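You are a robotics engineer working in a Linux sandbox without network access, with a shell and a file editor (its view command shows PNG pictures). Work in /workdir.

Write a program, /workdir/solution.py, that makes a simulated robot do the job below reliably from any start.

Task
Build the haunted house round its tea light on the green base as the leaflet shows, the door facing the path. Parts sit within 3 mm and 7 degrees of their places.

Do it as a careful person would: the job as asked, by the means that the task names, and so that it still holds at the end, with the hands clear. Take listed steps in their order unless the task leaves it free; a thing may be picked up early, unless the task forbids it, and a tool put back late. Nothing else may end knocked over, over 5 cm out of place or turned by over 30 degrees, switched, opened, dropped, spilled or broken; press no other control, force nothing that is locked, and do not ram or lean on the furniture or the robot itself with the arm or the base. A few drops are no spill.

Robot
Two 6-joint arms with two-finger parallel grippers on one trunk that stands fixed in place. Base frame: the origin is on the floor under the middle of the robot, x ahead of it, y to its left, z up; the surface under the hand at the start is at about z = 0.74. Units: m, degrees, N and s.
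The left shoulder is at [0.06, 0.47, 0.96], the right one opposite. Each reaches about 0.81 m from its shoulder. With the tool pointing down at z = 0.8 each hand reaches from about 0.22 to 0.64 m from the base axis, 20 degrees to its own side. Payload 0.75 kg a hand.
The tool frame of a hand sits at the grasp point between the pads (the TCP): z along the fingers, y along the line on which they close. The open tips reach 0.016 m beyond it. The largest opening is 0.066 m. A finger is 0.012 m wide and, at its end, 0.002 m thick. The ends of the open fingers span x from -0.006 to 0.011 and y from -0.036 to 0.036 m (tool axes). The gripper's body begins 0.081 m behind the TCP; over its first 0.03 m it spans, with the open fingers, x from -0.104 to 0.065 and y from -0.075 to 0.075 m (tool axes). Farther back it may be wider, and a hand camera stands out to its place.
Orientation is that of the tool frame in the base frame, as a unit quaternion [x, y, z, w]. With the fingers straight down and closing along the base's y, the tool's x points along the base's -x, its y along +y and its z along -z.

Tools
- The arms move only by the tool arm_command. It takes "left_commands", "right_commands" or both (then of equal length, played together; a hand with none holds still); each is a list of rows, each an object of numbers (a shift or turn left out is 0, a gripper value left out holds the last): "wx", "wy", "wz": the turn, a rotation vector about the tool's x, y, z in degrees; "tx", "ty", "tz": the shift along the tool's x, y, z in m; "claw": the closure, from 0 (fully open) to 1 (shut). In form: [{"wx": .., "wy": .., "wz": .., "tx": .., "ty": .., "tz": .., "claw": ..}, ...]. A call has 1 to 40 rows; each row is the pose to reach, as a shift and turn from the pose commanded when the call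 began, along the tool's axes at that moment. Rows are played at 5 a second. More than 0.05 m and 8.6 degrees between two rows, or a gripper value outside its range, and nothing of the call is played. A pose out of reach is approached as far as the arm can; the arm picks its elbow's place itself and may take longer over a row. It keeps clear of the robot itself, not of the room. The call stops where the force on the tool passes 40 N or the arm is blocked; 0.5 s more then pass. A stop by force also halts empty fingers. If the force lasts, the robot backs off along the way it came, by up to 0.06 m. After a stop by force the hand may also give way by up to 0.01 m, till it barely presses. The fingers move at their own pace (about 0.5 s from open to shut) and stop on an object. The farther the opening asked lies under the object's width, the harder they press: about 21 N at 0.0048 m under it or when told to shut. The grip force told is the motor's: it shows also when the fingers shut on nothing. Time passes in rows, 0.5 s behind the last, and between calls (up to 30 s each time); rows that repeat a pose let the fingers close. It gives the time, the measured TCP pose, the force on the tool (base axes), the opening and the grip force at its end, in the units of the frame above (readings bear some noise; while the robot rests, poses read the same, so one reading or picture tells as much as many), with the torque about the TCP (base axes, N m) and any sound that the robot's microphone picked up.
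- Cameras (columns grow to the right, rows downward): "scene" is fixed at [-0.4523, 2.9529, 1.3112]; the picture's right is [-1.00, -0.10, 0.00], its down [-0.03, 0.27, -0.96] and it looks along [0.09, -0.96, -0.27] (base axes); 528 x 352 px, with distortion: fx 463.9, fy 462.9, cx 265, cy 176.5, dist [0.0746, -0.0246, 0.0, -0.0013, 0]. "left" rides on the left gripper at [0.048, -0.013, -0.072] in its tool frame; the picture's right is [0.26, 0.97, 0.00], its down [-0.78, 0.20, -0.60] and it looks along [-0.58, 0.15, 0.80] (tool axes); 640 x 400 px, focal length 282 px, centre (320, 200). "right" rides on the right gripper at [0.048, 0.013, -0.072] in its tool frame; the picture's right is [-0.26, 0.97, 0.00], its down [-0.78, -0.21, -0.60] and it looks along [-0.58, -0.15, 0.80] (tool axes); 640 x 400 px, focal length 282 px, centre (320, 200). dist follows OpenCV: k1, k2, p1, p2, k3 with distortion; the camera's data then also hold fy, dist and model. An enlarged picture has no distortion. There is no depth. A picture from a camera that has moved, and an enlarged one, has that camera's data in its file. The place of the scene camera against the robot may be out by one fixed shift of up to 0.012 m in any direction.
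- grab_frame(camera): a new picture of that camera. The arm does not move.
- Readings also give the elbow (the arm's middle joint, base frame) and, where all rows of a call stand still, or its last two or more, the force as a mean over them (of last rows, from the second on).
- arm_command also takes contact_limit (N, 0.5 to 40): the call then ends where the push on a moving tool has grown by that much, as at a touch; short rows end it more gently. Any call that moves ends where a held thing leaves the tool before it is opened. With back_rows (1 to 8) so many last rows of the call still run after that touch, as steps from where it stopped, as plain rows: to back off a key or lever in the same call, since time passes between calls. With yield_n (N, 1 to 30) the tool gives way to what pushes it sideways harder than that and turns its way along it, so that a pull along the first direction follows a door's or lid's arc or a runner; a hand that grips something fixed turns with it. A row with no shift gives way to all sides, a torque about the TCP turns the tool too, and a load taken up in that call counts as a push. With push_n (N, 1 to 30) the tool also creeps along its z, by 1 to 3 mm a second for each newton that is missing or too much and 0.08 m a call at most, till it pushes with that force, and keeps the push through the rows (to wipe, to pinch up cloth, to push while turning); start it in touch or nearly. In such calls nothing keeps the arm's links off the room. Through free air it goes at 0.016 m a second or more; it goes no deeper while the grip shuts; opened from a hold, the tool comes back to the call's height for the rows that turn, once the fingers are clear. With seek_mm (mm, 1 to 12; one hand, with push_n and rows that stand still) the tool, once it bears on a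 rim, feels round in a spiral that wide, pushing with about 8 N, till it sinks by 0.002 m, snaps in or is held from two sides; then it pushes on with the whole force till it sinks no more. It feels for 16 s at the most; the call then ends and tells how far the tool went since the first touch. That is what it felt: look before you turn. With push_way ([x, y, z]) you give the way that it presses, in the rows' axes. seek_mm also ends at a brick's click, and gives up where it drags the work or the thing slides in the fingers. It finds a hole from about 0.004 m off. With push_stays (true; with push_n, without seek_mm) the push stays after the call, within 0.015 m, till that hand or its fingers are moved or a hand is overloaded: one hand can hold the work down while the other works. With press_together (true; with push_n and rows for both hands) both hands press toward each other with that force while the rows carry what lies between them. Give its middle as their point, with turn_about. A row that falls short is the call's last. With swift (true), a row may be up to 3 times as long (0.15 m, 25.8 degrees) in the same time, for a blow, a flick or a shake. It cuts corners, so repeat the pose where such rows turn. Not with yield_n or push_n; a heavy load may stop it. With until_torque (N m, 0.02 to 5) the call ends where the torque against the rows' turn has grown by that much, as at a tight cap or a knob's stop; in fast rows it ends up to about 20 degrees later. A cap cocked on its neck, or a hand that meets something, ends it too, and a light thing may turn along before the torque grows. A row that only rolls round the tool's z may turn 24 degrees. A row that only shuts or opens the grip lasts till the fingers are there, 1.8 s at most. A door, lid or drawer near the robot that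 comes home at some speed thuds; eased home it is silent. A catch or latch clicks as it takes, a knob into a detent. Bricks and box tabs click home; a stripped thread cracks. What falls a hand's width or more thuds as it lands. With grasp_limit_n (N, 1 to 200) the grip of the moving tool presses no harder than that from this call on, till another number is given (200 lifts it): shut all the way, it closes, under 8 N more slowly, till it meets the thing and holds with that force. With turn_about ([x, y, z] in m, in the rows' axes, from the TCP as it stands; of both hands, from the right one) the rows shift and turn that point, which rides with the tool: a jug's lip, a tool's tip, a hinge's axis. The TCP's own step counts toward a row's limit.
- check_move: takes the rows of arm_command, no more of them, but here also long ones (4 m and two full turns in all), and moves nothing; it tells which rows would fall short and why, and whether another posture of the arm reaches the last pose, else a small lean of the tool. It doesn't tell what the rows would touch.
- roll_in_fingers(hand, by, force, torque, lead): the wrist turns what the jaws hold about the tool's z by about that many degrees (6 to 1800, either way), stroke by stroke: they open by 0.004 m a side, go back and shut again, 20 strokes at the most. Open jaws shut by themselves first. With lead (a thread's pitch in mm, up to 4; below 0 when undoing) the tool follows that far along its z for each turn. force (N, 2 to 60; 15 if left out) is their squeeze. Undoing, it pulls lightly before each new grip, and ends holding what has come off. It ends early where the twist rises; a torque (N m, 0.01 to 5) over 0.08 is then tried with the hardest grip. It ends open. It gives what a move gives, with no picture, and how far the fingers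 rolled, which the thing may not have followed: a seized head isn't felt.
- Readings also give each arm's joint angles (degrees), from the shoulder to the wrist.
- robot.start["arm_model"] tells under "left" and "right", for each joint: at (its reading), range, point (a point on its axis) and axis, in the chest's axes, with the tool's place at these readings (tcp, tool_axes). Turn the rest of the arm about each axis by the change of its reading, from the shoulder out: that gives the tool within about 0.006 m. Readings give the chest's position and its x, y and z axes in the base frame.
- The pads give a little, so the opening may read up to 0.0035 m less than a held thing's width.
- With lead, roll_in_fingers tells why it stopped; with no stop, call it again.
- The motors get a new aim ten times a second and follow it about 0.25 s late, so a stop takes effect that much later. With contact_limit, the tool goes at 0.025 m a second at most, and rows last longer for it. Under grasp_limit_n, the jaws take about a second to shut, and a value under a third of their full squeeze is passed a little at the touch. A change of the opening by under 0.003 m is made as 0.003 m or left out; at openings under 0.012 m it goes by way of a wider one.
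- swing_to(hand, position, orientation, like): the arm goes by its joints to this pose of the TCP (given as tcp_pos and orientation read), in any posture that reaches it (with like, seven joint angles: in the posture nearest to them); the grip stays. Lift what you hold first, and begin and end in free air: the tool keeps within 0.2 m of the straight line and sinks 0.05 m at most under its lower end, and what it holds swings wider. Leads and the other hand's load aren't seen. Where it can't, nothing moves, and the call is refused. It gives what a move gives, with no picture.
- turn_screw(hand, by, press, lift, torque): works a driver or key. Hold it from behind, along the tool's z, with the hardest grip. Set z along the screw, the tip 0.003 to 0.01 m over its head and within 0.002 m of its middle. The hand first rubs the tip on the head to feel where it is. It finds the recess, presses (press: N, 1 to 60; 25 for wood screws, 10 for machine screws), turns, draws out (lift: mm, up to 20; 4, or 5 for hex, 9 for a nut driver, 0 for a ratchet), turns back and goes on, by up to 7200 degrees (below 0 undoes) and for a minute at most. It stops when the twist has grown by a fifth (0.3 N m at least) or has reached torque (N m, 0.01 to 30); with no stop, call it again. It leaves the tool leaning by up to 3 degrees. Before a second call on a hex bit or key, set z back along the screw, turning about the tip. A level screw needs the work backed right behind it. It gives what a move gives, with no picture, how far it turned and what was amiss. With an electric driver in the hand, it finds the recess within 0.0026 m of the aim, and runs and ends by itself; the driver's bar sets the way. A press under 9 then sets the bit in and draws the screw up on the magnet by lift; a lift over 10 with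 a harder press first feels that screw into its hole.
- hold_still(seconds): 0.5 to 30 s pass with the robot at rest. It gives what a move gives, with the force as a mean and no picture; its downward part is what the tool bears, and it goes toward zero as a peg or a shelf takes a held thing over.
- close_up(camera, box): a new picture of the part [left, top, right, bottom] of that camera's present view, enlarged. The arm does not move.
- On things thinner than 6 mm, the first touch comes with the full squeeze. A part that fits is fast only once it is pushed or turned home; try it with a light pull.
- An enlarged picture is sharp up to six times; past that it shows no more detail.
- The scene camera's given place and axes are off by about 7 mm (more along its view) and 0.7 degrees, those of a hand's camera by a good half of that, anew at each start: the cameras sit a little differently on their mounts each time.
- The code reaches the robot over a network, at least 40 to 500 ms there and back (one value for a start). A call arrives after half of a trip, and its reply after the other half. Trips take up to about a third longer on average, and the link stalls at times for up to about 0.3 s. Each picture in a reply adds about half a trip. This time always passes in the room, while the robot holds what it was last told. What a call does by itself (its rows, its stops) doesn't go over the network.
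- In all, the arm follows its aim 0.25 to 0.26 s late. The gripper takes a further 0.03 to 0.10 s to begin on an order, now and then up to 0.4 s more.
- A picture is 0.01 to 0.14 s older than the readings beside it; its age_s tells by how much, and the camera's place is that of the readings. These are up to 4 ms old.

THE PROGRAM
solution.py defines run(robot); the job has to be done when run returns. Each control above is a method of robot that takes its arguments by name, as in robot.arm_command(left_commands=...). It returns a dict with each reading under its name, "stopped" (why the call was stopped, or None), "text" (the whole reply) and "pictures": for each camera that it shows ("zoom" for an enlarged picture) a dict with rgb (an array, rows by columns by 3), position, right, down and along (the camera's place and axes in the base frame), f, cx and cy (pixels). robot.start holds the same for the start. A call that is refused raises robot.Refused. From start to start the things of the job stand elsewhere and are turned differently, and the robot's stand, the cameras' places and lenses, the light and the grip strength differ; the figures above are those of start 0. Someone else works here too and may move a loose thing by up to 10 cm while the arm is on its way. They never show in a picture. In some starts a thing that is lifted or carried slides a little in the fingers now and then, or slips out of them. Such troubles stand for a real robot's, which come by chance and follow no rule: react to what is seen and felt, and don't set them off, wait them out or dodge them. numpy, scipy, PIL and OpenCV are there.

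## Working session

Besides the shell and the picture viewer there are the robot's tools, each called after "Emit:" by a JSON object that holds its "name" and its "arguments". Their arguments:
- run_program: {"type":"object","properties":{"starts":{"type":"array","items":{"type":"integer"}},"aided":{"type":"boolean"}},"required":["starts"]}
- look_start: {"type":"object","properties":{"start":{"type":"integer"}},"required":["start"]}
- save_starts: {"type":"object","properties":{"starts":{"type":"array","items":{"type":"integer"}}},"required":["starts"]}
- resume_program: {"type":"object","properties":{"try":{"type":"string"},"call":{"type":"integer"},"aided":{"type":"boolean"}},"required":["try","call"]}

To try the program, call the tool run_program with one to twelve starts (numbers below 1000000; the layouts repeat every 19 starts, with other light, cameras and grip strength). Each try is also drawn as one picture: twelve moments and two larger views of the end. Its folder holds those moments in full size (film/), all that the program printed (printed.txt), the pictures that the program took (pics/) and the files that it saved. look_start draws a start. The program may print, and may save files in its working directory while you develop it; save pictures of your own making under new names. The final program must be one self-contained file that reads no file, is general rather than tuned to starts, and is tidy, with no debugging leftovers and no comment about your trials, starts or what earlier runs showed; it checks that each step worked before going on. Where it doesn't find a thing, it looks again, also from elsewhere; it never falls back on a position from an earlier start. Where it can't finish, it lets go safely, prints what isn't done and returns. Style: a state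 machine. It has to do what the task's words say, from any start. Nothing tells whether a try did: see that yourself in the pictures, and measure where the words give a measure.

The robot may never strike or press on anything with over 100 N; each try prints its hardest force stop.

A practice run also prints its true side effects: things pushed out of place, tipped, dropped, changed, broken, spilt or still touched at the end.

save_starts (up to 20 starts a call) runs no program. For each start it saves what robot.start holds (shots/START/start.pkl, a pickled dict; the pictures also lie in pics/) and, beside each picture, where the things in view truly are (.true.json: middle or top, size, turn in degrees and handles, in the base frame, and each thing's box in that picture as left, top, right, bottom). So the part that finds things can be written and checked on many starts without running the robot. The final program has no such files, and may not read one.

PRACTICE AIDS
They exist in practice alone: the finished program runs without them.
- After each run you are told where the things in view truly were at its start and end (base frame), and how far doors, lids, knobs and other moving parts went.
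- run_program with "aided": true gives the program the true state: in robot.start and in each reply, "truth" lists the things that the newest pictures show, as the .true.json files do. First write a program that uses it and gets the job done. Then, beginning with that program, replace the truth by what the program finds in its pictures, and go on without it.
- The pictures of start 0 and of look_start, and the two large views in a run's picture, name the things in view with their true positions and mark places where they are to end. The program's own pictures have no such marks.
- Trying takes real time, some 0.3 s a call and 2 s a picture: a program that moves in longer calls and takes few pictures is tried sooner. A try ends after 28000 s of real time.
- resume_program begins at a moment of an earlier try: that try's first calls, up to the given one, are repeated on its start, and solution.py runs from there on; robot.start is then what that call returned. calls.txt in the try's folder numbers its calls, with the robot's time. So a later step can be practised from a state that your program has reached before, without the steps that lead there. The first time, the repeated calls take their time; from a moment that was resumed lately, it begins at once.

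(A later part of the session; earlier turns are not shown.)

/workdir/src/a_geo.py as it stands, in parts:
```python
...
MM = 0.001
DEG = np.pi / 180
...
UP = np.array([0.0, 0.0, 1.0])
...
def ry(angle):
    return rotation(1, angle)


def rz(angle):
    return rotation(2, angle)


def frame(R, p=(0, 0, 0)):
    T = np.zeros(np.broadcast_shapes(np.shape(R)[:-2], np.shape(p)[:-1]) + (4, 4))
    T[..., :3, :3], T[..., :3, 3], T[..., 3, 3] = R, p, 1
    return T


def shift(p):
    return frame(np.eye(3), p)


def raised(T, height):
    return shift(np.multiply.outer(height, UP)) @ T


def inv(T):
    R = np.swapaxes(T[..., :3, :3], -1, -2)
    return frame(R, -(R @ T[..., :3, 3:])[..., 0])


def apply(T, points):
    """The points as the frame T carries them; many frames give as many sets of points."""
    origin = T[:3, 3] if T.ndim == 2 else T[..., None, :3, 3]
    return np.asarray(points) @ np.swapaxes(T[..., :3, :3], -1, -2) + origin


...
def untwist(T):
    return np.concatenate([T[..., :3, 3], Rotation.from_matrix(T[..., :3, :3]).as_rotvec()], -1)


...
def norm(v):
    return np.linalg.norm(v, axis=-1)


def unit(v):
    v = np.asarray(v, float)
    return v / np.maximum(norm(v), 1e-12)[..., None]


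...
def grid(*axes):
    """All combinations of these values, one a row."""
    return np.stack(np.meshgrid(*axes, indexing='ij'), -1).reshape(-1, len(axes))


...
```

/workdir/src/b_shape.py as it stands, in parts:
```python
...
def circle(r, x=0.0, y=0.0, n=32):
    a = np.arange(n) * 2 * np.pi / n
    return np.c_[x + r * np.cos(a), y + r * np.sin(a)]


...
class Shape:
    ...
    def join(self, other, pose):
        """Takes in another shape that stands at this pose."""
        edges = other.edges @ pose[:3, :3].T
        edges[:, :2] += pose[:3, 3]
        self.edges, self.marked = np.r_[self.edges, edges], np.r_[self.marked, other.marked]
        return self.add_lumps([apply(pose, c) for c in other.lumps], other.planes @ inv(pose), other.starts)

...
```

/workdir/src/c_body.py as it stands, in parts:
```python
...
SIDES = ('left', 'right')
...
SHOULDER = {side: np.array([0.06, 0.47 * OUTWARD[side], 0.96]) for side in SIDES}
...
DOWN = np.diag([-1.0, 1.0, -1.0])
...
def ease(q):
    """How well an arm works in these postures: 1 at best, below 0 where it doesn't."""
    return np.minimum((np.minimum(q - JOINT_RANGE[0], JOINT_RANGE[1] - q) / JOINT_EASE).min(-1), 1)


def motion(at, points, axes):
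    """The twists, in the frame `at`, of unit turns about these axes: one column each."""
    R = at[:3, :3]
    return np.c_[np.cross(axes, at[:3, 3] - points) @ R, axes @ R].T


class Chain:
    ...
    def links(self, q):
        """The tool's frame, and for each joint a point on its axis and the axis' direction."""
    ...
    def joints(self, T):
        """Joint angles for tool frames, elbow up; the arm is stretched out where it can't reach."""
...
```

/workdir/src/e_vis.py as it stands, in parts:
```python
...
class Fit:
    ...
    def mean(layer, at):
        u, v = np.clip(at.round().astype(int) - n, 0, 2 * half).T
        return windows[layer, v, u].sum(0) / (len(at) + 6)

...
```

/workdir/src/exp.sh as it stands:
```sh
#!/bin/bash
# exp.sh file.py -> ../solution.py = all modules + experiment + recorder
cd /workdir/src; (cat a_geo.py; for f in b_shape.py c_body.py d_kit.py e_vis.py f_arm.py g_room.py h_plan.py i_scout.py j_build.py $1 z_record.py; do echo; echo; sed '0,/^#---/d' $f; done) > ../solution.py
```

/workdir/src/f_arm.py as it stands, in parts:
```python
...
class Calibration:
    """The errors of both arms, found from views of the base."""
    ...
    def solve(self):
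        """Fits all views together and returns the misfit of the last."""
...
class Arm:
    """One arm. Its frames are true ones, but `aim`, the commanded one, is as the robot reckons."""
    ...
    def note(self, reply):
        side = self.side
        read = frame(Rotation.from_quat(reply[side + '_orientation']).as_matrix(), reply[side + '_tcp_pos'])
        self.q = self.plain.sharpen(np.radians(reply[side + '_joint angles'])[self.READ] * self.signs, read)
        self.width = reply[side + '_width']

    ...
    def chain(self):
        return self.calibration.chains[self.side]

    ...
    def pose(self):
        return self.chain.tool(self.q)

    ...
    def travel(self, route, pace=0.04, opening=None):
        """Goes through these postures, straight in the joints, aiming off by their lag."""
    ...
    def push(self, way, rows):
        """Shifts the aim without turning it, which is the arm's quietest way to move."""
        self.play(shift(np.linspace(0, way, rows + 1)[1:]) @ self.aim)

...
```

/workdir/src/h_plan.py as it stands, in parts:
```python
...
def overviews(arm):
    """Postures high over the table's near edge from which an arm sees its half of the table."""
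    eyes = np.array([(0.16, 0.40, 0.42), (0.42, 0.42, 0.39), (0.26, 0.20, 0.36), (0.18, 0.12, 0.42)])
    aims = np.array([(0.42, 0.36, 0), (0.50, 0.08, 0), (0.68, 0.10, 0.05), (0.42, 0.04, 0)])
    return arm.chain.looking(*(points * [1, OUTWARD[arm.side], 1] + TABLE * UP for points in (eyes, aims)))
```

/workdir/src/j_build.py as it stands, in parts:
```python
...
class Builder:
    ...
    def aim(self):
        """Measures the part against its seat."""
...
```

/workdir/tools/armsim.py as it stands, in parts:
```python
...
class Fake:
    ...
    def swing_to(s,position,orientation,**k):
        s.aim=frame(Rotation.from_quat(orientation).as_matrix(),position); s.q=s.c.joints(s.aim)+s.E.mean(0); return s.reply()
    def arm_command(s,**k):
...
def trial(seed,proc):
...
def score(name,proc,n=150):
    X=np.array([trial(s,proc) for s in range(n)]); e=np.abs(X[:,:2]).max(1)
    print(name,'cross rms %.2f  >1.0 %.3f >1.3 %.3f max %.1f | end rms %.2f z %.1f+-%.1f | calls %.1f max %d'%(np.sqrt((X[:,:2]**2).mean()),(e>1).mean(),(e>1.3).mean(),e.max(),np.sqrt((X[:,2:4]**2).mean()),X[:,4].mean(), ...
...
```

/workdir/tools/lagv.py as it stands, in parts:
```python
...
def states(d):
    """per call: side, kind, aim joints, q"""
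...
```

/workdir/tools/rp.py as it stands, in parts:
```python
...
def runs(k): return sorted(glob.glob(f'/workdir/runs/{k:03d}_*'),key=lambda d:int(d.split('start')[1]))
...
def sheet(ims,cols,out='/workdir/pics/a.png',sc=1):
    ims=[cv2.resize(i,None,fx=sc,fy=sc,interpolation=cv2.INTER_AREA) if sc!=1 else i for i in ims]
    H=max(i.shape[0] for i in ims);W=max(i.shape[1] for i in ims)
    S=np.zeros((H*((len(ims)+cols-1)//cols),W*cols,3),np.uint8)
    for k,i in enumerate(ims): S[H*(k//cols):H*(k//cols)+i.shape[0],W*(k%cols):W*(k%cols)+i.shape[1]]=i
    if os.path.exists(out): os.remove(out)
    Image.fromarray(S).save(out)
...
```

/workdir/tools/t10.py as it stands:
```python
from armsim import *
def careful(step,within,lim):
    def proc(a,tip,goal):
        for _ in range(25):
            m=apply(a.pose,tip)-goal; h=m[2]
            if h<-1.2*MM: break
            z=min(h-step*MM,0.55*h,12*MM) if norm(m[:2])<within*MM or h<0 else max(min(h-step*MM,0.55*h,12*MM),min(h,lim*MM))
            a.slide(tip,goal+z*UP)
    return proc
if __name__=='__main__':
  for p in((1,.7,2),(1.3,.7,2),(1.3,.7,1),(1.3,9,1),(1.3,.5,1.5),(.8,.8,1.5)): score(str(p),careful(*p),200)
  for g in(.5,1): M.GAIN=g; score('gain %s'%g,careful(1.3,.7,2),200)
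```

```bash
cd /workdir/tools; cat > t11.py <<'E'
from t10 import *
M.GAIN=.5
log=[]
sl=Arm.slide
def slide(a,tip,goal):
    a0=a.aim; q0=a.q; L=a.lag; m=sl(a,tip,goal); H=rz(a.q[0])
    log.append('goal z %.1f way %s miss %s lag %s lo %s hi %s'%((goal[2]-G[2])*1000,(a.aim-a0)[:3,3]@H*1000,m@H*1000,((a.q-a.plain.joints(a.aim))/DEG)[[0,1,2,4]],(L[0]/DEG)[[0,1,2,4]],(L[1]/DEG)[[0,2,4]])); return m
Arm.slide=slide
P=careful(1.3,9,1)
def proc(a,tip,goal):
    global G; G=goal; log.append(str(a.q/DEG)+str((apply(a.pose,tip)-goal)*1000)+str(a.robot.E[:,[0,1,2,4]].ravel()/DEG)); P(a,tip,goal)
k=0
for s in range(200):
    log.clear(); x=trial(s,proc)
    if np.abs(x[:2]).max()>1.5 or x[5]>20:
        print(s,x); print('\n'.join(log[:12])); k+=1
        if k>3: break
E
python t11.py
```

```text
9 [-1.57 -1.13 -0.11 -0.54 -1.11  8.  ]
[ 23.58  23.95 110.38  41.3   48.21  71.41][-2.13 -0.15 13.96][-0.17  0.42 -0.09 -0.24  0.17  2.38  0.79  0.24]
goal z 7.7 way [-0.23 -0.27 -5.98] miss [-1.57  0.67 -1.32] lag [-0.05  0.6  -0.06  0.31] lo [-0.14  0.35 -0.05 -0.21] hi [0.14 0.75 0.21]
goal z 3.5 way [ 0.31  0.53 -3.46] miss [-0.94  0.72 -0.95] lag [-0.1   0.63 -0.02  0.18] lo [-0.14  0.48 -0.06 -0.11] hi [0.14 0.74 0.31]
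goal z 1.2 way [ 0.7  -2.23  0.25] miss [-0.71 -0.28  0.79] lag [ 0.09  0.64  0.16 -0.09] lo [-0.14  0.55 -0.06 -0.18] hi [0.14 0.74 0.24]
goal z 0.7 way [ 0.21  0.53 -0.05] miss [-0.89 -0.35  1.16] lag [-0.    0.62  0.23 -0.06] lo [-0.16  0.55 -0.06 -0.18] hi [0.12 0.74 0.24]
goal z 0.6 way [-0.34 -0.09 -0.35] miss [-1.23 -0.43  0.75] lag [0.01 0.69 0.14 0.01] lo [-0.16  0.55 -0.06 -0.18] hi [0.12 0.74 0.24]
goal z 0.0 way [4.23 0.53 0.25] miss [ 0.43 -0.57  0.18] lag [-0.08  0.56  0.73 -0.27] lo [-0.16  0.55 -0.06 -0.18] hi [0.12 0.74 0.24]
goal z -1.1 way [-0.31  0.87 -1.6 ] miss [-0.2  -0.44 -0.17] lag [-0.2   0.62  0.58  0.02] lo [-0.16  0.56 -0.06 -0.27] hi [0.12 0.74 0.15]
12 [-1.67 -1.3   1.07  0.93 -3.29  9.  ]
[51.07 41.1  79.48 22.89 80.58 42.12][ 1.31 -1.02 14.31][-0.13  0.11 -0.01 -0.2   0.13  2.69  0.71  0.2 ]
goal z 7.9 way [-0.02  2.95 -5.49] miss [ 0.59 -0.35 -0.01] lag [-0.19  0.5  -0.24  0.31] lo [-0.14  0.35 -0.05 -0.21] hi [0.14 0.75 0.21]
goal z 4.3 way [-0.47  0.31 -3.84] miss [-0.28  0.33  1.37] lag [-0.11  0.2  -0.06  0.33] lo [-0.19  0.43 -0.24 -0.11] hi [0.09 0.56 0.31]
goal z 3.1 way [-0.33 -0.48 -2.56] miss [-0.7   0.34  1.06] lag [-0.06  0.05 -0.01  0.38] lo [-0.15  0.2  -0.15 -0.09] hi [0.13 0.65 0.33]
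goal z 2.3 way [-0.18  0.15 -1.58] miss [-0.84  0.28  0.44] lag [-0.06  0.01  0.01  0.36] lo [-0.15  0.05 -0.08 -0.04] hi [0.13 0.72 0.38]
goal z 1.4 way [-0.04  0.02 -1.  ] miss [-1.27  0.51  0.01] lag [-0.05 -0.05  0.2   0.2 ] lo [-0.15  0.01 -0.04 -0.05] hi [0.13 0.76 0.37]
goal z 0.2 way [ 0.39 -0.01  1.2 ] miss [-1.39  0.48  0.99] lag [-0.07  0.06  0.34  0.02] lo [-0.15 -0.05  0.08 -0.13] hi [0.13 0.88 0.29]
goal z -0.2 way [ 3.89 -0.97 -0.35] miss [ 0.89  0.7  -0.72] lag [ 0.05  0.2   0.52 -0.02] lo [-0.15 -0.05  0.08 -0.13] hi [0.13 0.88 0.29]
goal z -2.2 way [ 0.11 -1.19 -2.55] miss [ 1.09 -0.21 -1.25] lag [0.06 0.38 0.24 0.25] lo [-0.15  0.08 -0.1  -0.08] hi [0.13 0.7  0.34]
21 [-0.2  -0.38  0.41 -0.06 -0.2  26.  ]
[ 55.6   32.12 103.29 -42.99  45.51 -72.7 ][-1.24 -1.31 14.7 ][-0.16  0.27 -0.11 -0.23  0.16  2.53  0.81  0.23]
goal z 8.1 way [ 4.41  1.16 -2.57] miss [-1.04  0.37  1.05] lag [ 0.05  0.08  1.09 -0.23] lo [-0.14  0.35 -0.05 -0.21] hi [0.14 0.75 0.21]
goal z 5.0 way [ 1.92  0.12 -3.81] miss [ 1.63  0.3  -0.31] lag [ 0.02  0.32  0.75 -0.06] lo [-0.14  0.08  0.29 -0.23] hi [0.14 1.09 0.19]
goal z 2.6 way [ 0.61  0.1  -2.77] miss [ 1.36  0.36 -0.77] lag [0.02 0.31 0.8  0.06] lo [-0.14  0.2   0.12 -0.23] hi [0.14 0.92 0.19]
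goal z 0.5 way [-1.62 -0.3   7.75] miss [-0.68  0.57  0.97] lag [ 0.05  1.57  0.33 -0.08] lo [-0.14  0.25  0.06 -0.3 ] hi [0.14 0.86 0.12]
goal z 0.2 way [-0.08  0.18 -3.8 ] miss [0.01 0.19 1.46] lag [0.01 1.08 0.3  0.17] lo [-0.14  0.25  0.06 -0.19] hi [0.14 0.86 0.23]
goal z 0.4 way [ 0.37 -0.43  0.25] miss [-0.12  0.23  1.13] lag [0.08 1.09 0.41 0.15] lo [-0.14  0.25  0.06 -0.22] hi [0.14 0.86 0.2 ]
goal z 0.2 way [-0.76 -0.03  0.25] miss [0.19 0.36 1.59] lag [0.1  1.19 0.2  0.17] lo [-0.14  0.25  0.06 -0.22] hi [0.14 0.86 0.2 ]
goal z 0.5 way [-0.82 -0.56 -0.35] miss [0.32 0.3  1.11] lag [0.16 1.25 0.03 0.2 ] lo [-0.14  0.25  0.06 -0.22] hi [0.14 0.86 0.2 ]
goal z 0.3 way [-0.32 -0.15 -0.35] miss [0.32 0.26 1.12] lag [ 0.18  1.28 -0.06  0.27] lo [-0.12  0.25  0.03 -0.22] hi [0.16 0.83 0.2 ]
goal z 0.1 way [-0.32 -0.11 -0.35] miss [0.25 0.04 1.21] lag [ 0.14  1.26 -0.12  0.28] lo [-0.1   0.25 -0.06 -0.15] hi [0.18 0.74 0.27]
goal z 0.0 way [-0.25  0.06 -0.35] miss [0.42 0.24 1.46] lag [ 0.18  1.23 -0.17  0.33] lo [-0.1   0.25 -0.12 -0.14] hi [0.18 0.68 0.28]
25 [ 0.16 -1.9   0.53  0.29 -2.01  5.  ]
[ 82.17  36.77  96.78 -42.9   42.63 -81.98][-1.45  1.42 13.4 ][-0.12  0.56 -0.02 -0.17  0.12  2.24  0.72  0.17]
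goal z 7.4 way [ -5.71  -2.32 -10.38] miss [-0.4   0.47 -1.71] lag [ 0.26  0.73 -0.47  0.83] lo [-0.14  0.35 -0.05 -0.21] hi [0.14 0.75 0.21]
goal z 3.1 way [-0.22  0.38 -3.8 ] miss [-1.71  0.47 -1.78] lag [ 0.22  0.7  -0.27  0.77] lo [-0.02  0.54 -0.47  0.41] hi [0.26 0.33 0.83]
goal z 0.0 way [-0.41 -0.57 -1.9 ] miss [-1.66 -0.55 -0.08] lag [ 0.15  0.65 -0.29  0.7 ] lo [-0.02  0.62 -0.37  0.38] hi [0.26 0.43 0.8 ]
goal z -1.3 way [5.28 0.79 1.5 ] miss [ 0.36 -0.34 -0.56] lag [0.07 0.77 0.28 0.39] lo [-0.07  0.63 -0.37  0.33] hi [0.21 0.43 0.75]
```

```bash
cd /workdir/tools; cat > t12.py <<'E'
from armsim import *
PAR=dict(reg=.03,wz=.3,noise=0)
def shift_for(self, tip, goal):
    best = goal - apply(self.pose, tip)
    aimed = self.plain.joints(shift(best) @ self.aim)
    tool, points, axes = self.plain.links(aimed)
    per_shift = np.linalg.solve(motion(shift(tool[:3, 3]), points, axes), np.eye(6)[:, :3]).T
    offset, near, heading = aimed - best @ per_shift, np.clip(self.q, *(aimed + self.lag)), rz(aimed[0]).T
    tool, points, axes = self.chain.links(near)
    at = apply(tool, tip); direct=best
    for span in ((8,4,27,17,9,55),(1,1,1,9,9,9)):
        ways = best + MM * grid(*[np.linspace(-a, a, n) for a,n in zip(span[:3],span[3:])]) @ heading
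        q = offset + ways @ per_shift
        miss = at + (np.clip(self.q, q + self.lag[0], q + self.lag[1]) - near) @ np.cross(axes, at - points) - goal
        best = ways[(miss ** 2 @ [1, 1, PAR['wz']] + PAR['reg'] * MM * np.minimum(norm(ways-direct),5*MM)+.002*MM*norm(ways)).argmin()]
    return best
Arm.shift_for=shift_for
def slanted(step,ro,ta,frac=.55):
    def proc(a,tip,goal):
        d=rz(a.q[0])@[ro,ta,1]
        for _ in range(25):
            h=apply(a.pose,tip)[2]-goal[2]
            if h<-1.2*MM: break
            z=min(h-step*MM,frac*h,12*MM)
            a.slide(tip,goal+(z*d if z>0 else z*UP))
    return proc
if __name__=='__main__':
  M.GAIN=.5
  for p in((1.3,0,0),(1.3,.25,0),(1.3,.25,.15),(1.3,.4,.25),(1.8,.3,.2)): score(str(p),slanted(*p),200)
  for r in(.01,.1): PAR['reg']=r; score('reg %s'%r,slanted(1.3,.3,.2),200)
E
time python t12.py
```

```text
(1.3, 0, 0) cross rms 0.63  >1.0 0.160 >1.3 0.070 max 2.7 | end rms 0.76 z -2.3+-0.8 | calls 6.5 max 10
(1.3, 0.25, 0) cross rms 0.58  >1.0 0.180 >1.3 0.060 max 1.9 | end rms 0.80 z -2.3+-0.9 | calls 6.7 max 10
(1.3, 0.25, 0.15) cross rms 0.63  >1.0 0.215 >1.3 0.080 max 2.0 | end rms 0.79 z -2.4+-0.9 | calls 6.6 max 9
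(1.3, 0.4, 0.25) cross rms 0.62  >1.0 0.160 >1.3 0.085 max 2.7 | end rms 0.86 z -2.3+-0.9 | calls 6.7 max 10
(1.8, 0.3, 0.2) cross rms 0.66  >1.0 0.245 >1.3 0.095 max 2.1 | end rms 0.90 z -2.6+-1.0 | calls 6.0 max 9
reg 0.01 cross rms 0.61  >1.0 0.185 >1.3 0.060 max 2.1 | end rms 0.87 z -2.3+-0.9 | calls 6.6 max 12
reg 0.1 cross rms 0.62  >1.0 0.190 >1.3 0.095 max 2.6 | end rms 0.71 z -2.1+-0.8 | calls 6.6 max 12
real	0m37.432s
user	0m37.789s
sys	0m0.052s
```

```bash
cd /workdir/src; cat > x_noise.py <<'E'
#---
def run(robot):
    np.set_printoptions(precision=2, suppress=True, linewidth=200)
    cal = Calibration(); arms = [Arm(robot, s, cal) for s in SIDES]
    for a in arms: a.swing(overviews(a)[0])
    for a in arms:
        at = np.array([0.27, 0.0, 0.89]); out = unit((at - SHOULDER[a.side]) * [1, 1, 0]); side = np.cross(UP, out)
        T = frame(rz(np.arctan2(out[1], out[0])) @ ry(-15 * DEG) @ DOWN, at)
        d = unit(-UP - 0.2 * out + 0.6 * side)
        def swing(aim):
            like = np.zeros(7); like[a.READ] = np.degrees(a.plain.joints(aim)) * a.signs; a.aim = aim
            r = robot.swing_to(hand=a.side, position=aim[:3, 3].tolist(), like=like.tolist(), orientation=Rotation.from_matrix(aim[:3, :3]).as_quat().tolist()); a.note(r); return r
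        def limited(aim):
            v = untwist(inv(a.aim) @ aim); a.aim = aim
            r = robot.arm_command(**{a.side + '_commands': [dict(tx=v[0], ty=v[1], tz=v[2])]}, contact_limit=30); a.note(r); return r
        for f, s in ((swing, 1), (swing, 3), (limited, 3)):
            a.travel([a.chain.joints(shift(-0.06 * d) @ T)]); a.travel([a.chain.joints(shift(-0.012 * d) @ T)]); a.push(0.012 * d, 4)
            E, t = [], []
            for i in range(13):
                r = f(shift(s * MM * d) @ a.aim); E.append((a.pose[:3, 3] - a.aim[:3, 3]) @ rz(a.q[0]) * 1000); t.append(r['time_s'])
            print(a.side, f.__name__, s, np.diff(E[2:], axis=0).std(0), np.std(E[2:], 0), np.diff(t).mean(), r['stopped'])
        E = []
        for i in range(6):
            a.swing(a.chain.joints(raised(T, 0.1))); a.push(0.035 * d, 6); p = a.pose
            r = robot.arm_command(**{a.side + '_commands': [dict(tx=0)]}, push_n=3, push_way=(d @ a.aim[:3, :3]).tolist()); a.note(r)
            m = a.pose[:3, 3] - p[:3, 3]; E.append(np.r_[m @ d, (m - m @ d * d) @ rz(a.q[0])] * 1000)
        print('push_n', np.mean(E, 0), np.std(E, 0), r['stopped'], r['text'][:150])
        a.swing(a.q); a.travel([overviews(a)[0]])
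E
./exp.sh x_noise.py
```

```text
(no output)
```

Emit:
{"name": "run_program", "arguments": {"starts": [9]}}

```text
start 9: the program ran to its end; ended at 159 s after 138 calls; force stops 0; side effects: none; picture: runs/022_start9/film.png
truly, at the start (base frame, m): graveyard base middle [0.306, 0.062, 0.749], turned -9.0 degrees; window wall middle [0.393, 0.256, 0.776], turned -73.0 degrees; window wall middle [0.362, 0.247, 0.776], turned -73.0 degrees; window wall middle [0.332, 0.238, 0.776], turned -73.0 degrees; door wall middle [0.301, 0.228, 0.776], turned -73.0 degrees; grooved corner post middle [0.348, -0.129, 0.782], turned -74.0 degrees; grooved corner post middle [0.36, -0.171, 0.782], turned -74.0 degrees; grooved corner post middle [0.372, -0.213, 0.782], turned -74.0 degrees; grooved corner post middle [0.384, -0.256, 0.782], turned -74.0 degrees; upper storey middle [0.536, 0.28, 0.768], turned -168.0 degrees; slate roof middle [0.476, 0.389, 0.758], turned 2.0 degrees; chimney middle [0.445, 0.025, 0.756], turned -144.0 degrees; roof bat middle [0.322, -0.247, 0.775], turned -74.0 degrees; dead tree middle [0.298, -0.165, 0.778], turned -74.0 degrees; post holder middle [0.31, -0.208, 0.747], turned -74.0 degrees; wall holder middle [0.347, 0.242, 0.747], turned -73.0 degrees
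truly, at the end (base frame, m): graveyard base middle [0.306, 0.062, 0.749], turned -9.0 degrees; window wall middle [0.393, 0.256, 0.776], turned -73.0 degrees; window wall middle [0.362, 0.247, 0.776], turned -73.0 degrees; window wall middle [0.332, 0.238, 0.776], turned -73.0 degrees; door wall middle [0.301, 0.228, 0.776], turned -73.0 degrees; grooved corner post middle [0.348, -0.129, 0.782], turned -74.0 degrees; grooved corner post middle [0.36, -0.171, 0.782], turned -74.0 degrees; grooved corner post middle [0.372, -0.213, 0.782], turned -74.0 degrees; grooved corner post middle [0.384, -0.256, 0.782], turned -74.0 degrees; upper storey middle [0.536, 0.28, 0.768], turned -168.0 degrees; slate roof middle [0.476, 0.389, 0.758], turned 2.0 degrees; chimney middle [0.445, 0.025, 0.756], turned -144.0 degrees; chimney middle [0.309, -0.072, 0.756], turned 13.0 degrees; roof bat middle [0.322, -0.247, 0.775], turned -74.0 degrees; gravestone middle [0.239, -0.172, 0.766], turned -74.0 degrees; dead tree middle [0.298, -0.165, 0.778], turned -74.0 degrees
left swing 1 [0.3  0.3  0.49] [0.21 0.23 0.29] 0.8666666666666668 None
left swing 3 [0.24 0.32 0.49] [0.14 0.36 0.3 ] 0.8583333333333337 None
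left limited 3 [0.54 0.46 0.53] [0.43 0.34 1.  ] 0.8666666666666666 None
push_n [1.3  0.05 0.1  0.05] [0.43 0.18 0.32 0.17] None time_s: 77.0
left_tcp_pos: [0.2825, 0.0139, 0.9538]
left_orientation: [0.54, 0.833, -0.066, 0.103]
left_contact_force: [2.2, -4.6, 1.1]
left_ft_torque
right swing 1 [0.41 0.12 0.48] [0.29 0.09 0.4 ] 0.8583333333333331 None
right swing 3 [0.17 0.33 0.3 ] [0.14 0.34 0.17] 0.8583333333333331 None
right limited 3 [0.23 0.56 0.48] [0.36 0.4  0.38] 0.8583333333333343 None
push_n [1.07 0.08 0.13 0.07] [0.54 0.31 0.28 0.12] None time_s: 154.3
left_tcp_pos: [0.2167, 0.395, 1.1027]
left_orientation: [0.198, 0.973, 0.002, 0.12]
left_contact_force: [0.3, 0.2, -0.1]
left_ft_torque:
```

```bash
cd /workdir/src; cat > x_noise.py <<'E'
#---
def run(robot):
    np.set_printoptions(precision=2, suppress=True, linewidth=200)
    cal = Calibration(); arms = [Arm(robot, s, cal) for s in SIDES]; rng = np.random.default_rng(int(robot.start['left_tcp_pos'][2] * 1e4))
    for a in arms: a.swing(overviews(a)[0])
    for a in arms:
        lagm = Arm.LAG.copy(); R = []; LL = []
        def step(goal):
            move = goal - a.q; aimed = a.plain.joints(a.aim); before = a.q
            q = np.where(np.abs(move) < 0.04 * DEG, aimed, goal - np.where(move > 0, *lagm))
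            aim = a.plain.tool(q); like = np.zeros(7); like[a.READ] = np.degrees(q) * a.signs; a.aim = aim
            a.note(robot.swing_to(hand=a.side, position=aim[:3, 3].tolist(), like=like.tolist(), orientation=Rotation.from_matrix(aim[:3, :3]).as_quat().tolist()))
            lag = a.q - q; moved = np.outer([1, -1], a.q - before) > 0.08 * DEG
            LL.append(np.where(moved, lag, np.nan) / DEG)
            lagm[:] = np.where(moved, lagm + 0.4 * (lag - lagm), lagm); lagm[:] = np.minimum(lagm[0], lag), np.maximum(lagm[1], lag)
        for trial in range(12):
            while True:
                at = np.array([rng.uniform(0.24, 0.3), rng.uniform(-0.06, 0.08), 0.86]); T = frame(rz(rng.uniform(0, 6.3)) @ ry(rng.choice([0, 10, 20, 30]) * DEG) @ DOWN, at)
                if ease(a.chain.joints(raised(T, np.array([0, 0.06])))).min() > 0.5: break
            tip = apply(inv(T), at - 0.05 * UP)
            a.travel([a.chain.joints(raised(T, 0.06))]); a.travel(a.chain.joints(raised(T, np.array([0.024, 0.014]))), 0.008); E = []
            for h in (7, 3, 0.5, -2):
                step(a.chain.joints(raised(T, h * MM))); E.append((apply(a.pose, tip) - apply(raised(T, h * MM), tip)) @ rz(a.q[0]) * 1000)
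            R.append(E); a.travel([a.chain.joints(raised(T, 0.06))])
        print(a.side, 'rms', np.sqrt(np.mean(np.square(R), 0)).ravel(), 'max', np.abs(R).max(0).ravel())
        print(np.nanmean(LL, 0).ravel(), np.nanstd(LL, 0).ravel())
        a.travel([overviews(a)[0]])
E
./exp.sh x_noise.py
```

```text
(no output)
```

Emit:
{"name": "run_program", "arguments": {"starts": [9,3]}}

```text
start 9: the program ran to its end; ended at 310 s after 172 calls; force stops 0; side effects: none; picture: runs/023_start9/film.png
truly, at the start (base frame, m): graveyard base middle [0.306, 0.062, 0.749], turned -9.0 degrees; window wall middle [0.393, 0.256, 0.776], turned -73.0 degrees; window wall middle [0.362, 0.247, 0.776], turned -73.0 degrees; window wall middle [0.332, 0.238, 0.776], turned -73.0 degrees; door wall middle [0.301, 0.228, 0.776], turned -73.0 degrees; grooved corner post middle [0.348, -0.129, 0.782], turned -74.0 degrees; grooved corner post middle [0.36, -0.171, 0.782], turned -74.0 degrees; grooved corner post middle [0.372, -0.213, 0.782], turned -74.0 degrees; grooved corner post middle [0.384, -0.256, 0.782], turned -74.0 degrees; upper storey middle [0.536, 0.28, 0.768], turned -168.0 degrees; slate roof middle [0.476, 0.389, 0.758], turned 2.0 degrees; chimney middle [0.445, 0.025, 0.756], turned -144.0 degrees; roof bat middle [0.322, -0.247, 0.775], turned -74.0 degrees; dead tree middle [0.298, -0.165, 0.778], turned -74.0 degrees; post holder middle [0.31, -0.208, 0.747], turned -74.0 degrees; wall holder middle [0.347, 0.242, 0.747], turned -73.0 degrees
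truly, at the end (base frame, m): graveyard base middle [0.306, 0.062, 0.749], turned -9.0 degrees; window wall middle [0.393, 0.256, 0.776], turned -73.0 degrees; window wall middle [0.362, 0.247, 0.776], turned -73.0 degrees; window wall middle [0.332, 0.238, 0.776], turned -73.0 degrees; door wall middle [0.301, 0.228, 0.776], turned -73.0 degrees; grooved corner post middle [0.348, -0.129, 0.782], turned -74.0 degrees; grooved corner post middle [0.36, -0.171, 0.782], turned -74.0 degrees; grooved corner post middle [0.372, -0.213, 0.782], turned -74.0 degrees; grooved corner post middle [0.384, -0.256, 0.782], turned -74.0 degrees; upper storey middle [0.536, 0.28, 0.768], turned -168.0 degrees; slate roof middle [0.476, 0.389, 0.758], turned 2.0 degrees; chimney middle [0.445, 0.025, 0.756], turned -144.0 degrees; chimney middle [0.309, -0.072, 0.756], turned 13.0 degrees; roof bat middle [0.322, -0.247, 0.775], turned -74.0 degrees; gravestone middle [0.239, -0.172, 0.766], turned -74.0 degrees; dead tree middle [0.298, -0.165, 0.778], turned -74.0 degrees
left rms [0.79 0.58 1.42 0.35 0.66 0.69 0.46 0.5  0.76 0.57 0.54 1.36] max [1.78 1.54 3.16 0.53 1.47 1.18 0.86 1.24 1.55 1.29 1.23 2.83]
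solution.py:2160: RuntimeWarning: Mean of empty slice
  print(np.nanmean(LL, 0).ravel(), np.nanstd(LL, 0).ravel())
  var = nanvar(a, axis=axis, dtype=dtype, out=out, ddof=ddof,
[-0.13  0.21  0.06 -0.16   nan -0.03  0.13   nan  0.56  0.13  0.12  0.19] [0.06 0.13 0.15 0.12  nan 0.13 0.06  nan 0.1  0.11 0.2  0.13]
right rms [0.3  0.59 0.6  0.69 0.58 1.55 1.03 0.51 2.   0.68 0.8  0.93] max [0.55 1.18 1.09 1.48 1.05 3.26 1.61 0.96 3.71 1.18 1.39 2.38]
[-0.15  0.37 -0.11 -0.15 -0.13 -0.26  0.14  2.72  0.66  0.14  0.29  0.17] [0.05 0.13 0.19 0.14 0.02 0.17 0.04 0.14 0.15 0.18 0.2  0.11]

start 3: the program ran to its end; ended at 356 s after 175 calls; force stops 0; side effects: none; picture: runs/023_start3/film.png
truly, at the start (base frame, m): graveyard base middle [0.329, 0.126, 0.749], turned 114.0 degrees; battery tea light middle [0.372, 0.426, 0.758], turned 29.0 degrees; window wall middle [0.385, 0.33, 0.776], turned -75.0 degrees; window wall middle [0.354, 0.322, 0.776], turned -75.0 degrees; window wall middle [0.323, 0.314, 0.776], turned -75.0 degrees; door wall middle [0.292, 0.305, 0.776], turned -75.0 degrees; grooved corner post middle [0.502, -0.065, 0.782], turned -95.0 degrees; grooved corner post middle [0.499, -0.109, 0.782], turned -95.0 degrees; grooved corner post middle [0.495, -0.153, 0.782], turned -95.0 degrees; grooved corner post middle [0.492, -0.196, 0.782], turned -95.0 degrees; upper storey middle [0.535, 0.275, 0.768], turned 171.0 degrees; slate roof middle [0.582, 0.422, 0.758], turned -11.0 degrees; chimney middle [0.286, -0.175, 0.756], turned -170.0 degrees; roof bat middle [0.436, -0.166, 0.775], turned -95.0 degrees; gravestone middle [0.386, -0.067, 0.766], turned -95.0 degrees; dead tree middle [0.443, -0.081, 0.778],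 turned -95.0 degrees
truly, at the end (base frame, m): graveyard base middle [0.329, 0.126, 0.749], turned 114.0 degrees; battery tea light middle [0.372, 0.426, 0.758], turned 29.0 degrees; window wall middle [0.385, 0.33, 0.776], turned -75.0 degrees; window wall middle [0.354, 0.322, 0.776], turned -75.0 degrees; window wall middle [0.323, 0.314, 0.776], turned -75.0 degrees; door wall middle [0.292, 0.305, 0.776], turned -75.0 degrees; grooved corner post middle [0.502, -0.065, 0.782], turned -95.0 degrees; grooved corner post middle [0.499, -0.109, 0.782], turned -95.0 degrees; grooved corner post middle [0.495, -0.153, 0.782], turned -95.0 degrees; grooved corner post middle [0.492, -0.196, 0.782], turned -95.0 degrees; upper storey middle [0.535, 0.275, 0.768], turned 171.0 degrees; slate roof middle [0.582, 0.422, 0.758], turned -11.0 degrees; chimney middle [0.286, -0.175, 0.756], turned -170.0 degrees; roof bat middle [0.436, -0.166, 0.775], turned -95.0 degrees; gravestone middle [0.386, -0.067, 0.766], turned -95.0 degrees; dead tree middle [0.443, -0.081, 0.778], turned -95.0 degrees
left rms [0.47 0.34 0.94 0.44 0.78 0.94 0.5  0.61 1.25 0.49 0.43 0.75] max [0.77 0.57 1.98 0.7  1.35 1.88 1.07 1.14 2.22 1.05 0.94 1.36]
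solution.py:2160: RuntimeWarning: Mean of empty slice
  print(np.nanmean(LL, 0).ravel(), np.nanstd(LL, 0).ravel())
  var = nanvar(a, axis=axis, dtype=dtype, out=out, ddof=ddof,
[-0.14  0.24 -0.07 -0.24 -0.17 -0.02  0.18   nan  0.77  0.08  0.19  0.18] [0.06 0.12 0.15 0.16 0.   0.19 0.06  nan 0.05 0.08 0.19 0.22]
right rms [0.93 0.7  1.05 0.89 0.48 0.79 0.65 0.69 1.62 0.91 0.61 0.87] max [2.64 1.42 2.74 2.2  0.74 1.65 1.51 1.38 3.72 1.66 1.25 1.97]
[-0.19  0.4  -0.08 -0.14 -0.02 -0.26  0.11   nan  0.54  0.24  0.18  0.07] [0.08 0.12 0.24 0.11 0.14 0.25 0.06  nan 0.39 0.17 0.21 0.15]
```

```bash
cd /workdir/tools; cat > plot.py <<'E'
import numpy as np,cv2
COL=[(220,0,0),(0,150,0),(0,0,230),(200,0,200),(0,170,170),(200,130,0),(0,0,0),(120,120,120)]
def plot(series,title='',W=420,H=230,line=True):
    im=np.full((H,W,3),255,np.uint8); A=np.vstack([np.c_[x,y] for x,y in series if len(x)]); lo,hi=np.nanmin(A,0),np.nanmax(A,0)+1e-9
    for k,(x,y) in enumerate(series):
        if not len(x): continue
        P=((np.c_[x,y]-lo)/(hi-lo)*[W-20,-(H-40)]+[10,H-10]).astype(np.int32)
        if line: cv2.polylines(im,[P],False,COL[k%8],1,cv2.LINE_AA)
        for p in P: cv2.circle(im,tuple(map(int,p)),2,COL[k%8],-1)
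    cv2.putText(im,f'{title} x {lo[0]:.1f}..{hi[0]:.1f} y {lo[1]:.2f}..{hi[1]:.2f}',(4,14),0,0.45,(0,0,0)); im[-1]=0; im[:,-1]=0; return im
E
cat > lag8.py <<'E'
from lagv import *
from plot import *
ims=[]
for d in runs(21):
    S=states(d); I=sorted(S); k=2
    for arm in range(2):
        seqs=[]
        for name in range(6):
            seq=[S[i] for i in I[k:k+21]][2:17]; k+=21
            seqs.append((np.array([aj for s,_,aj,q,*_ in seq])/DEG,np.array([(q-aj) for s,_,aj,q,*_ in seq])/DEG))
        k+=1
        for j in (0,2,4,5): ims.append(plot([(a[:,j],l[:,j]) for a,l in seqs],f'j{j}',340,200))
sheet(ims,4)
E
python lag8.py
```

```text
(no output)
```

View /workdir/pics/a.png

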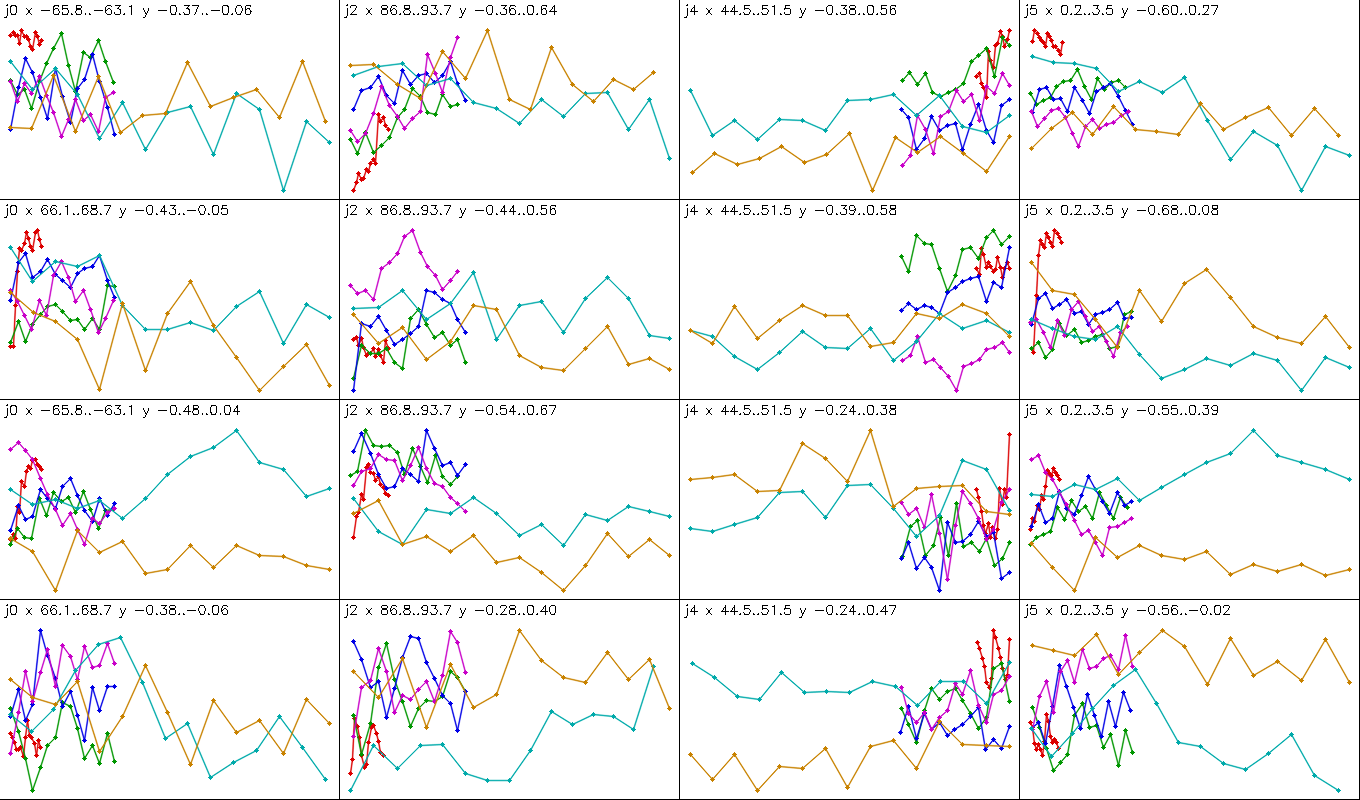

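```bash
cd /workdir/tools; cat > t13.py <<'E'
from armsim import *
PAR=dict(wz=.4,noise=1,s0=.3,reg=.005)
def shift_for(self, tip, goal):
    best = goal - apply(self.pose, tip)
    aimed = self.plain.joints(shift(best) @ self.aim)
    tool, points, axes = self.plain.links(aimed)
    per_shift = np.linalg.solve(motion(shift(tool[:3, 3]), points, axes), np.eye(6)[:, :3]).T
    offset, near, heading = aimed - best @ per_shift, np.clip(self.q, *(aimed + self.lag)), rz(aimed[0]).T
    tool, points, axes = self.chain.links(near)
    at = apply(tool, tip)
    for span in ((7,3,26,15,5,35),(.8,.9,1,7,7,7)):
        ways = best + MM * grid(*[np.linspace(-a, a, n) for a,n in zip(span[:3],span[3:])]) @ heading
        strays = PAR['noise']*np.sqrt((PAR['s0'] * MM + 0.3 * np.minimum(norm(ways), 6 * MM)) * MM)
        q = offset + (ways + strays[:, None] * (np.array([[1,1,1],[1,-1,-1],[-1,1,-1],[-1,-1,1]])/1.73 @ heading)[:, None]) @ per_shift
        miss = at + (np.clip(self.q, q + self.lag[0], q + self.lag[1]) - near) @ np.cross(axes, at - points) - goal
        best = ways[((miss ** 2 @ [1, 1, PAR['wz']]).mean(0) + PAR['reg'] * MM * norm(ways)).argmin()]
    return best
Arm.shift_for=shift_for
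def careful(step,within,lim,ro=0,frac=.55):
    def proc(a,tip,goal):
        d=rz(a.q[0])@[ro,0,1]
        for _ in range(25):
            m=apply(a.pose,tip)-goal; h=m[2]
            if h<-1.2*MM: break
            z=min(h-step*MM,frac*h,12*MM)
            if norm(m[:2])>within*MM and h>-.5*MM: z=max(z,min(h,lim*MM))
            a.slide(tip,goal+(z*d if z>0 else z*UP))
    return proc
if __name__=='__main__':
  M.GAIN=.5; B=dict(PAR)
  if sys.argv[1]=='a':
    for p in((1.3,.8,1.5),(1.3,.8,1.5,.25),(1.3,.6,2),(1.8,.6,2),(1.3,.8,1.5,0,.7)): score(str(p),careful(*p),200)
  else:
    for k,v in(('noise',.6),('noise',1.4),('wz',.15),('wz',1),('reg',.02)): PAR.update(B); PAR[k]=v; score(f'{k} {v}',careful(1.3,.8,1.5),200)
E
export OMP_NUM_THREADS=1 OPENBLAS_NUM_THREADS=1; (python t13.py a > /tmp/a.txt & python t13.py b > /tmp/b.txt; wait); cat /tmp/a.txt /tmp/b.txt
```

```text
(1.3, 0.8, 1.5) cross rms 0.55  >1.0 0.105 >1.3 0.060 max 2.1 | end rms 0.58 z -1.8+-0.9 | calls 11.5 max 26
(1.3, 0.8, 1.5, 0.25) cross rms 0.48  >1.0 0.070 >1.3 0.050 max 1.8 | end rms 0.55 z -1.5+-1.0 | calls 14.7 max 26
(1.3, 0.6, 2) cross rms 0.53  >1.0 0.105 >1.3 0.055 max 2.1 | end rms 0.61 z -1.8+-0.9 | calls 13.0 max 26
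(1.8, 0.6, 2) cross rms 0.54  >1.0 0.105 >1.3 0.060 max 2.0 | end rms 0.65 z -2.1+-1.1 | calls 10.6 max 26
(1.3, 0.8, 1.5, 0, 0.7) cross rms 0.50  >1.0 0.075 >1.3 0.030 max 2.2 | end rms 0.60 z -1.4+-1.4 | calls 15.6 max 26
noise 0.6 cross rms 0.56  >1.0 0.135 >1.3 0.075 max 2.1 | end rms 0.73 z -2.1+-0.8 | calls 8.2 max 21
noise 1.4 cross rms 0.52  >1.0 0.080 >1.3 0.030 max 2.2 | end rms 0.58 z -1.4+-1.0 | calls 14.9 max 26
wz 0.15 cross rms 0.46  >1.0 0.075 >1.3 0.030 max 1.8 | end rms 0.50 z -1.4+-1.0 | calls 14.7 max 26
wz 1 cross rms 0.48  >1.0 0.060 >1.3 0.020 max 1.8 | end rms 0.65 z -1.9+-0.7 | calls 10.1 max 26
reg 0.02 cross rms 0.53  >1.0 0.095 >1.3 0.050 max 2.0 | end rms 0.59 z -1.7+-0.9 | calls 11.5 max 26
```

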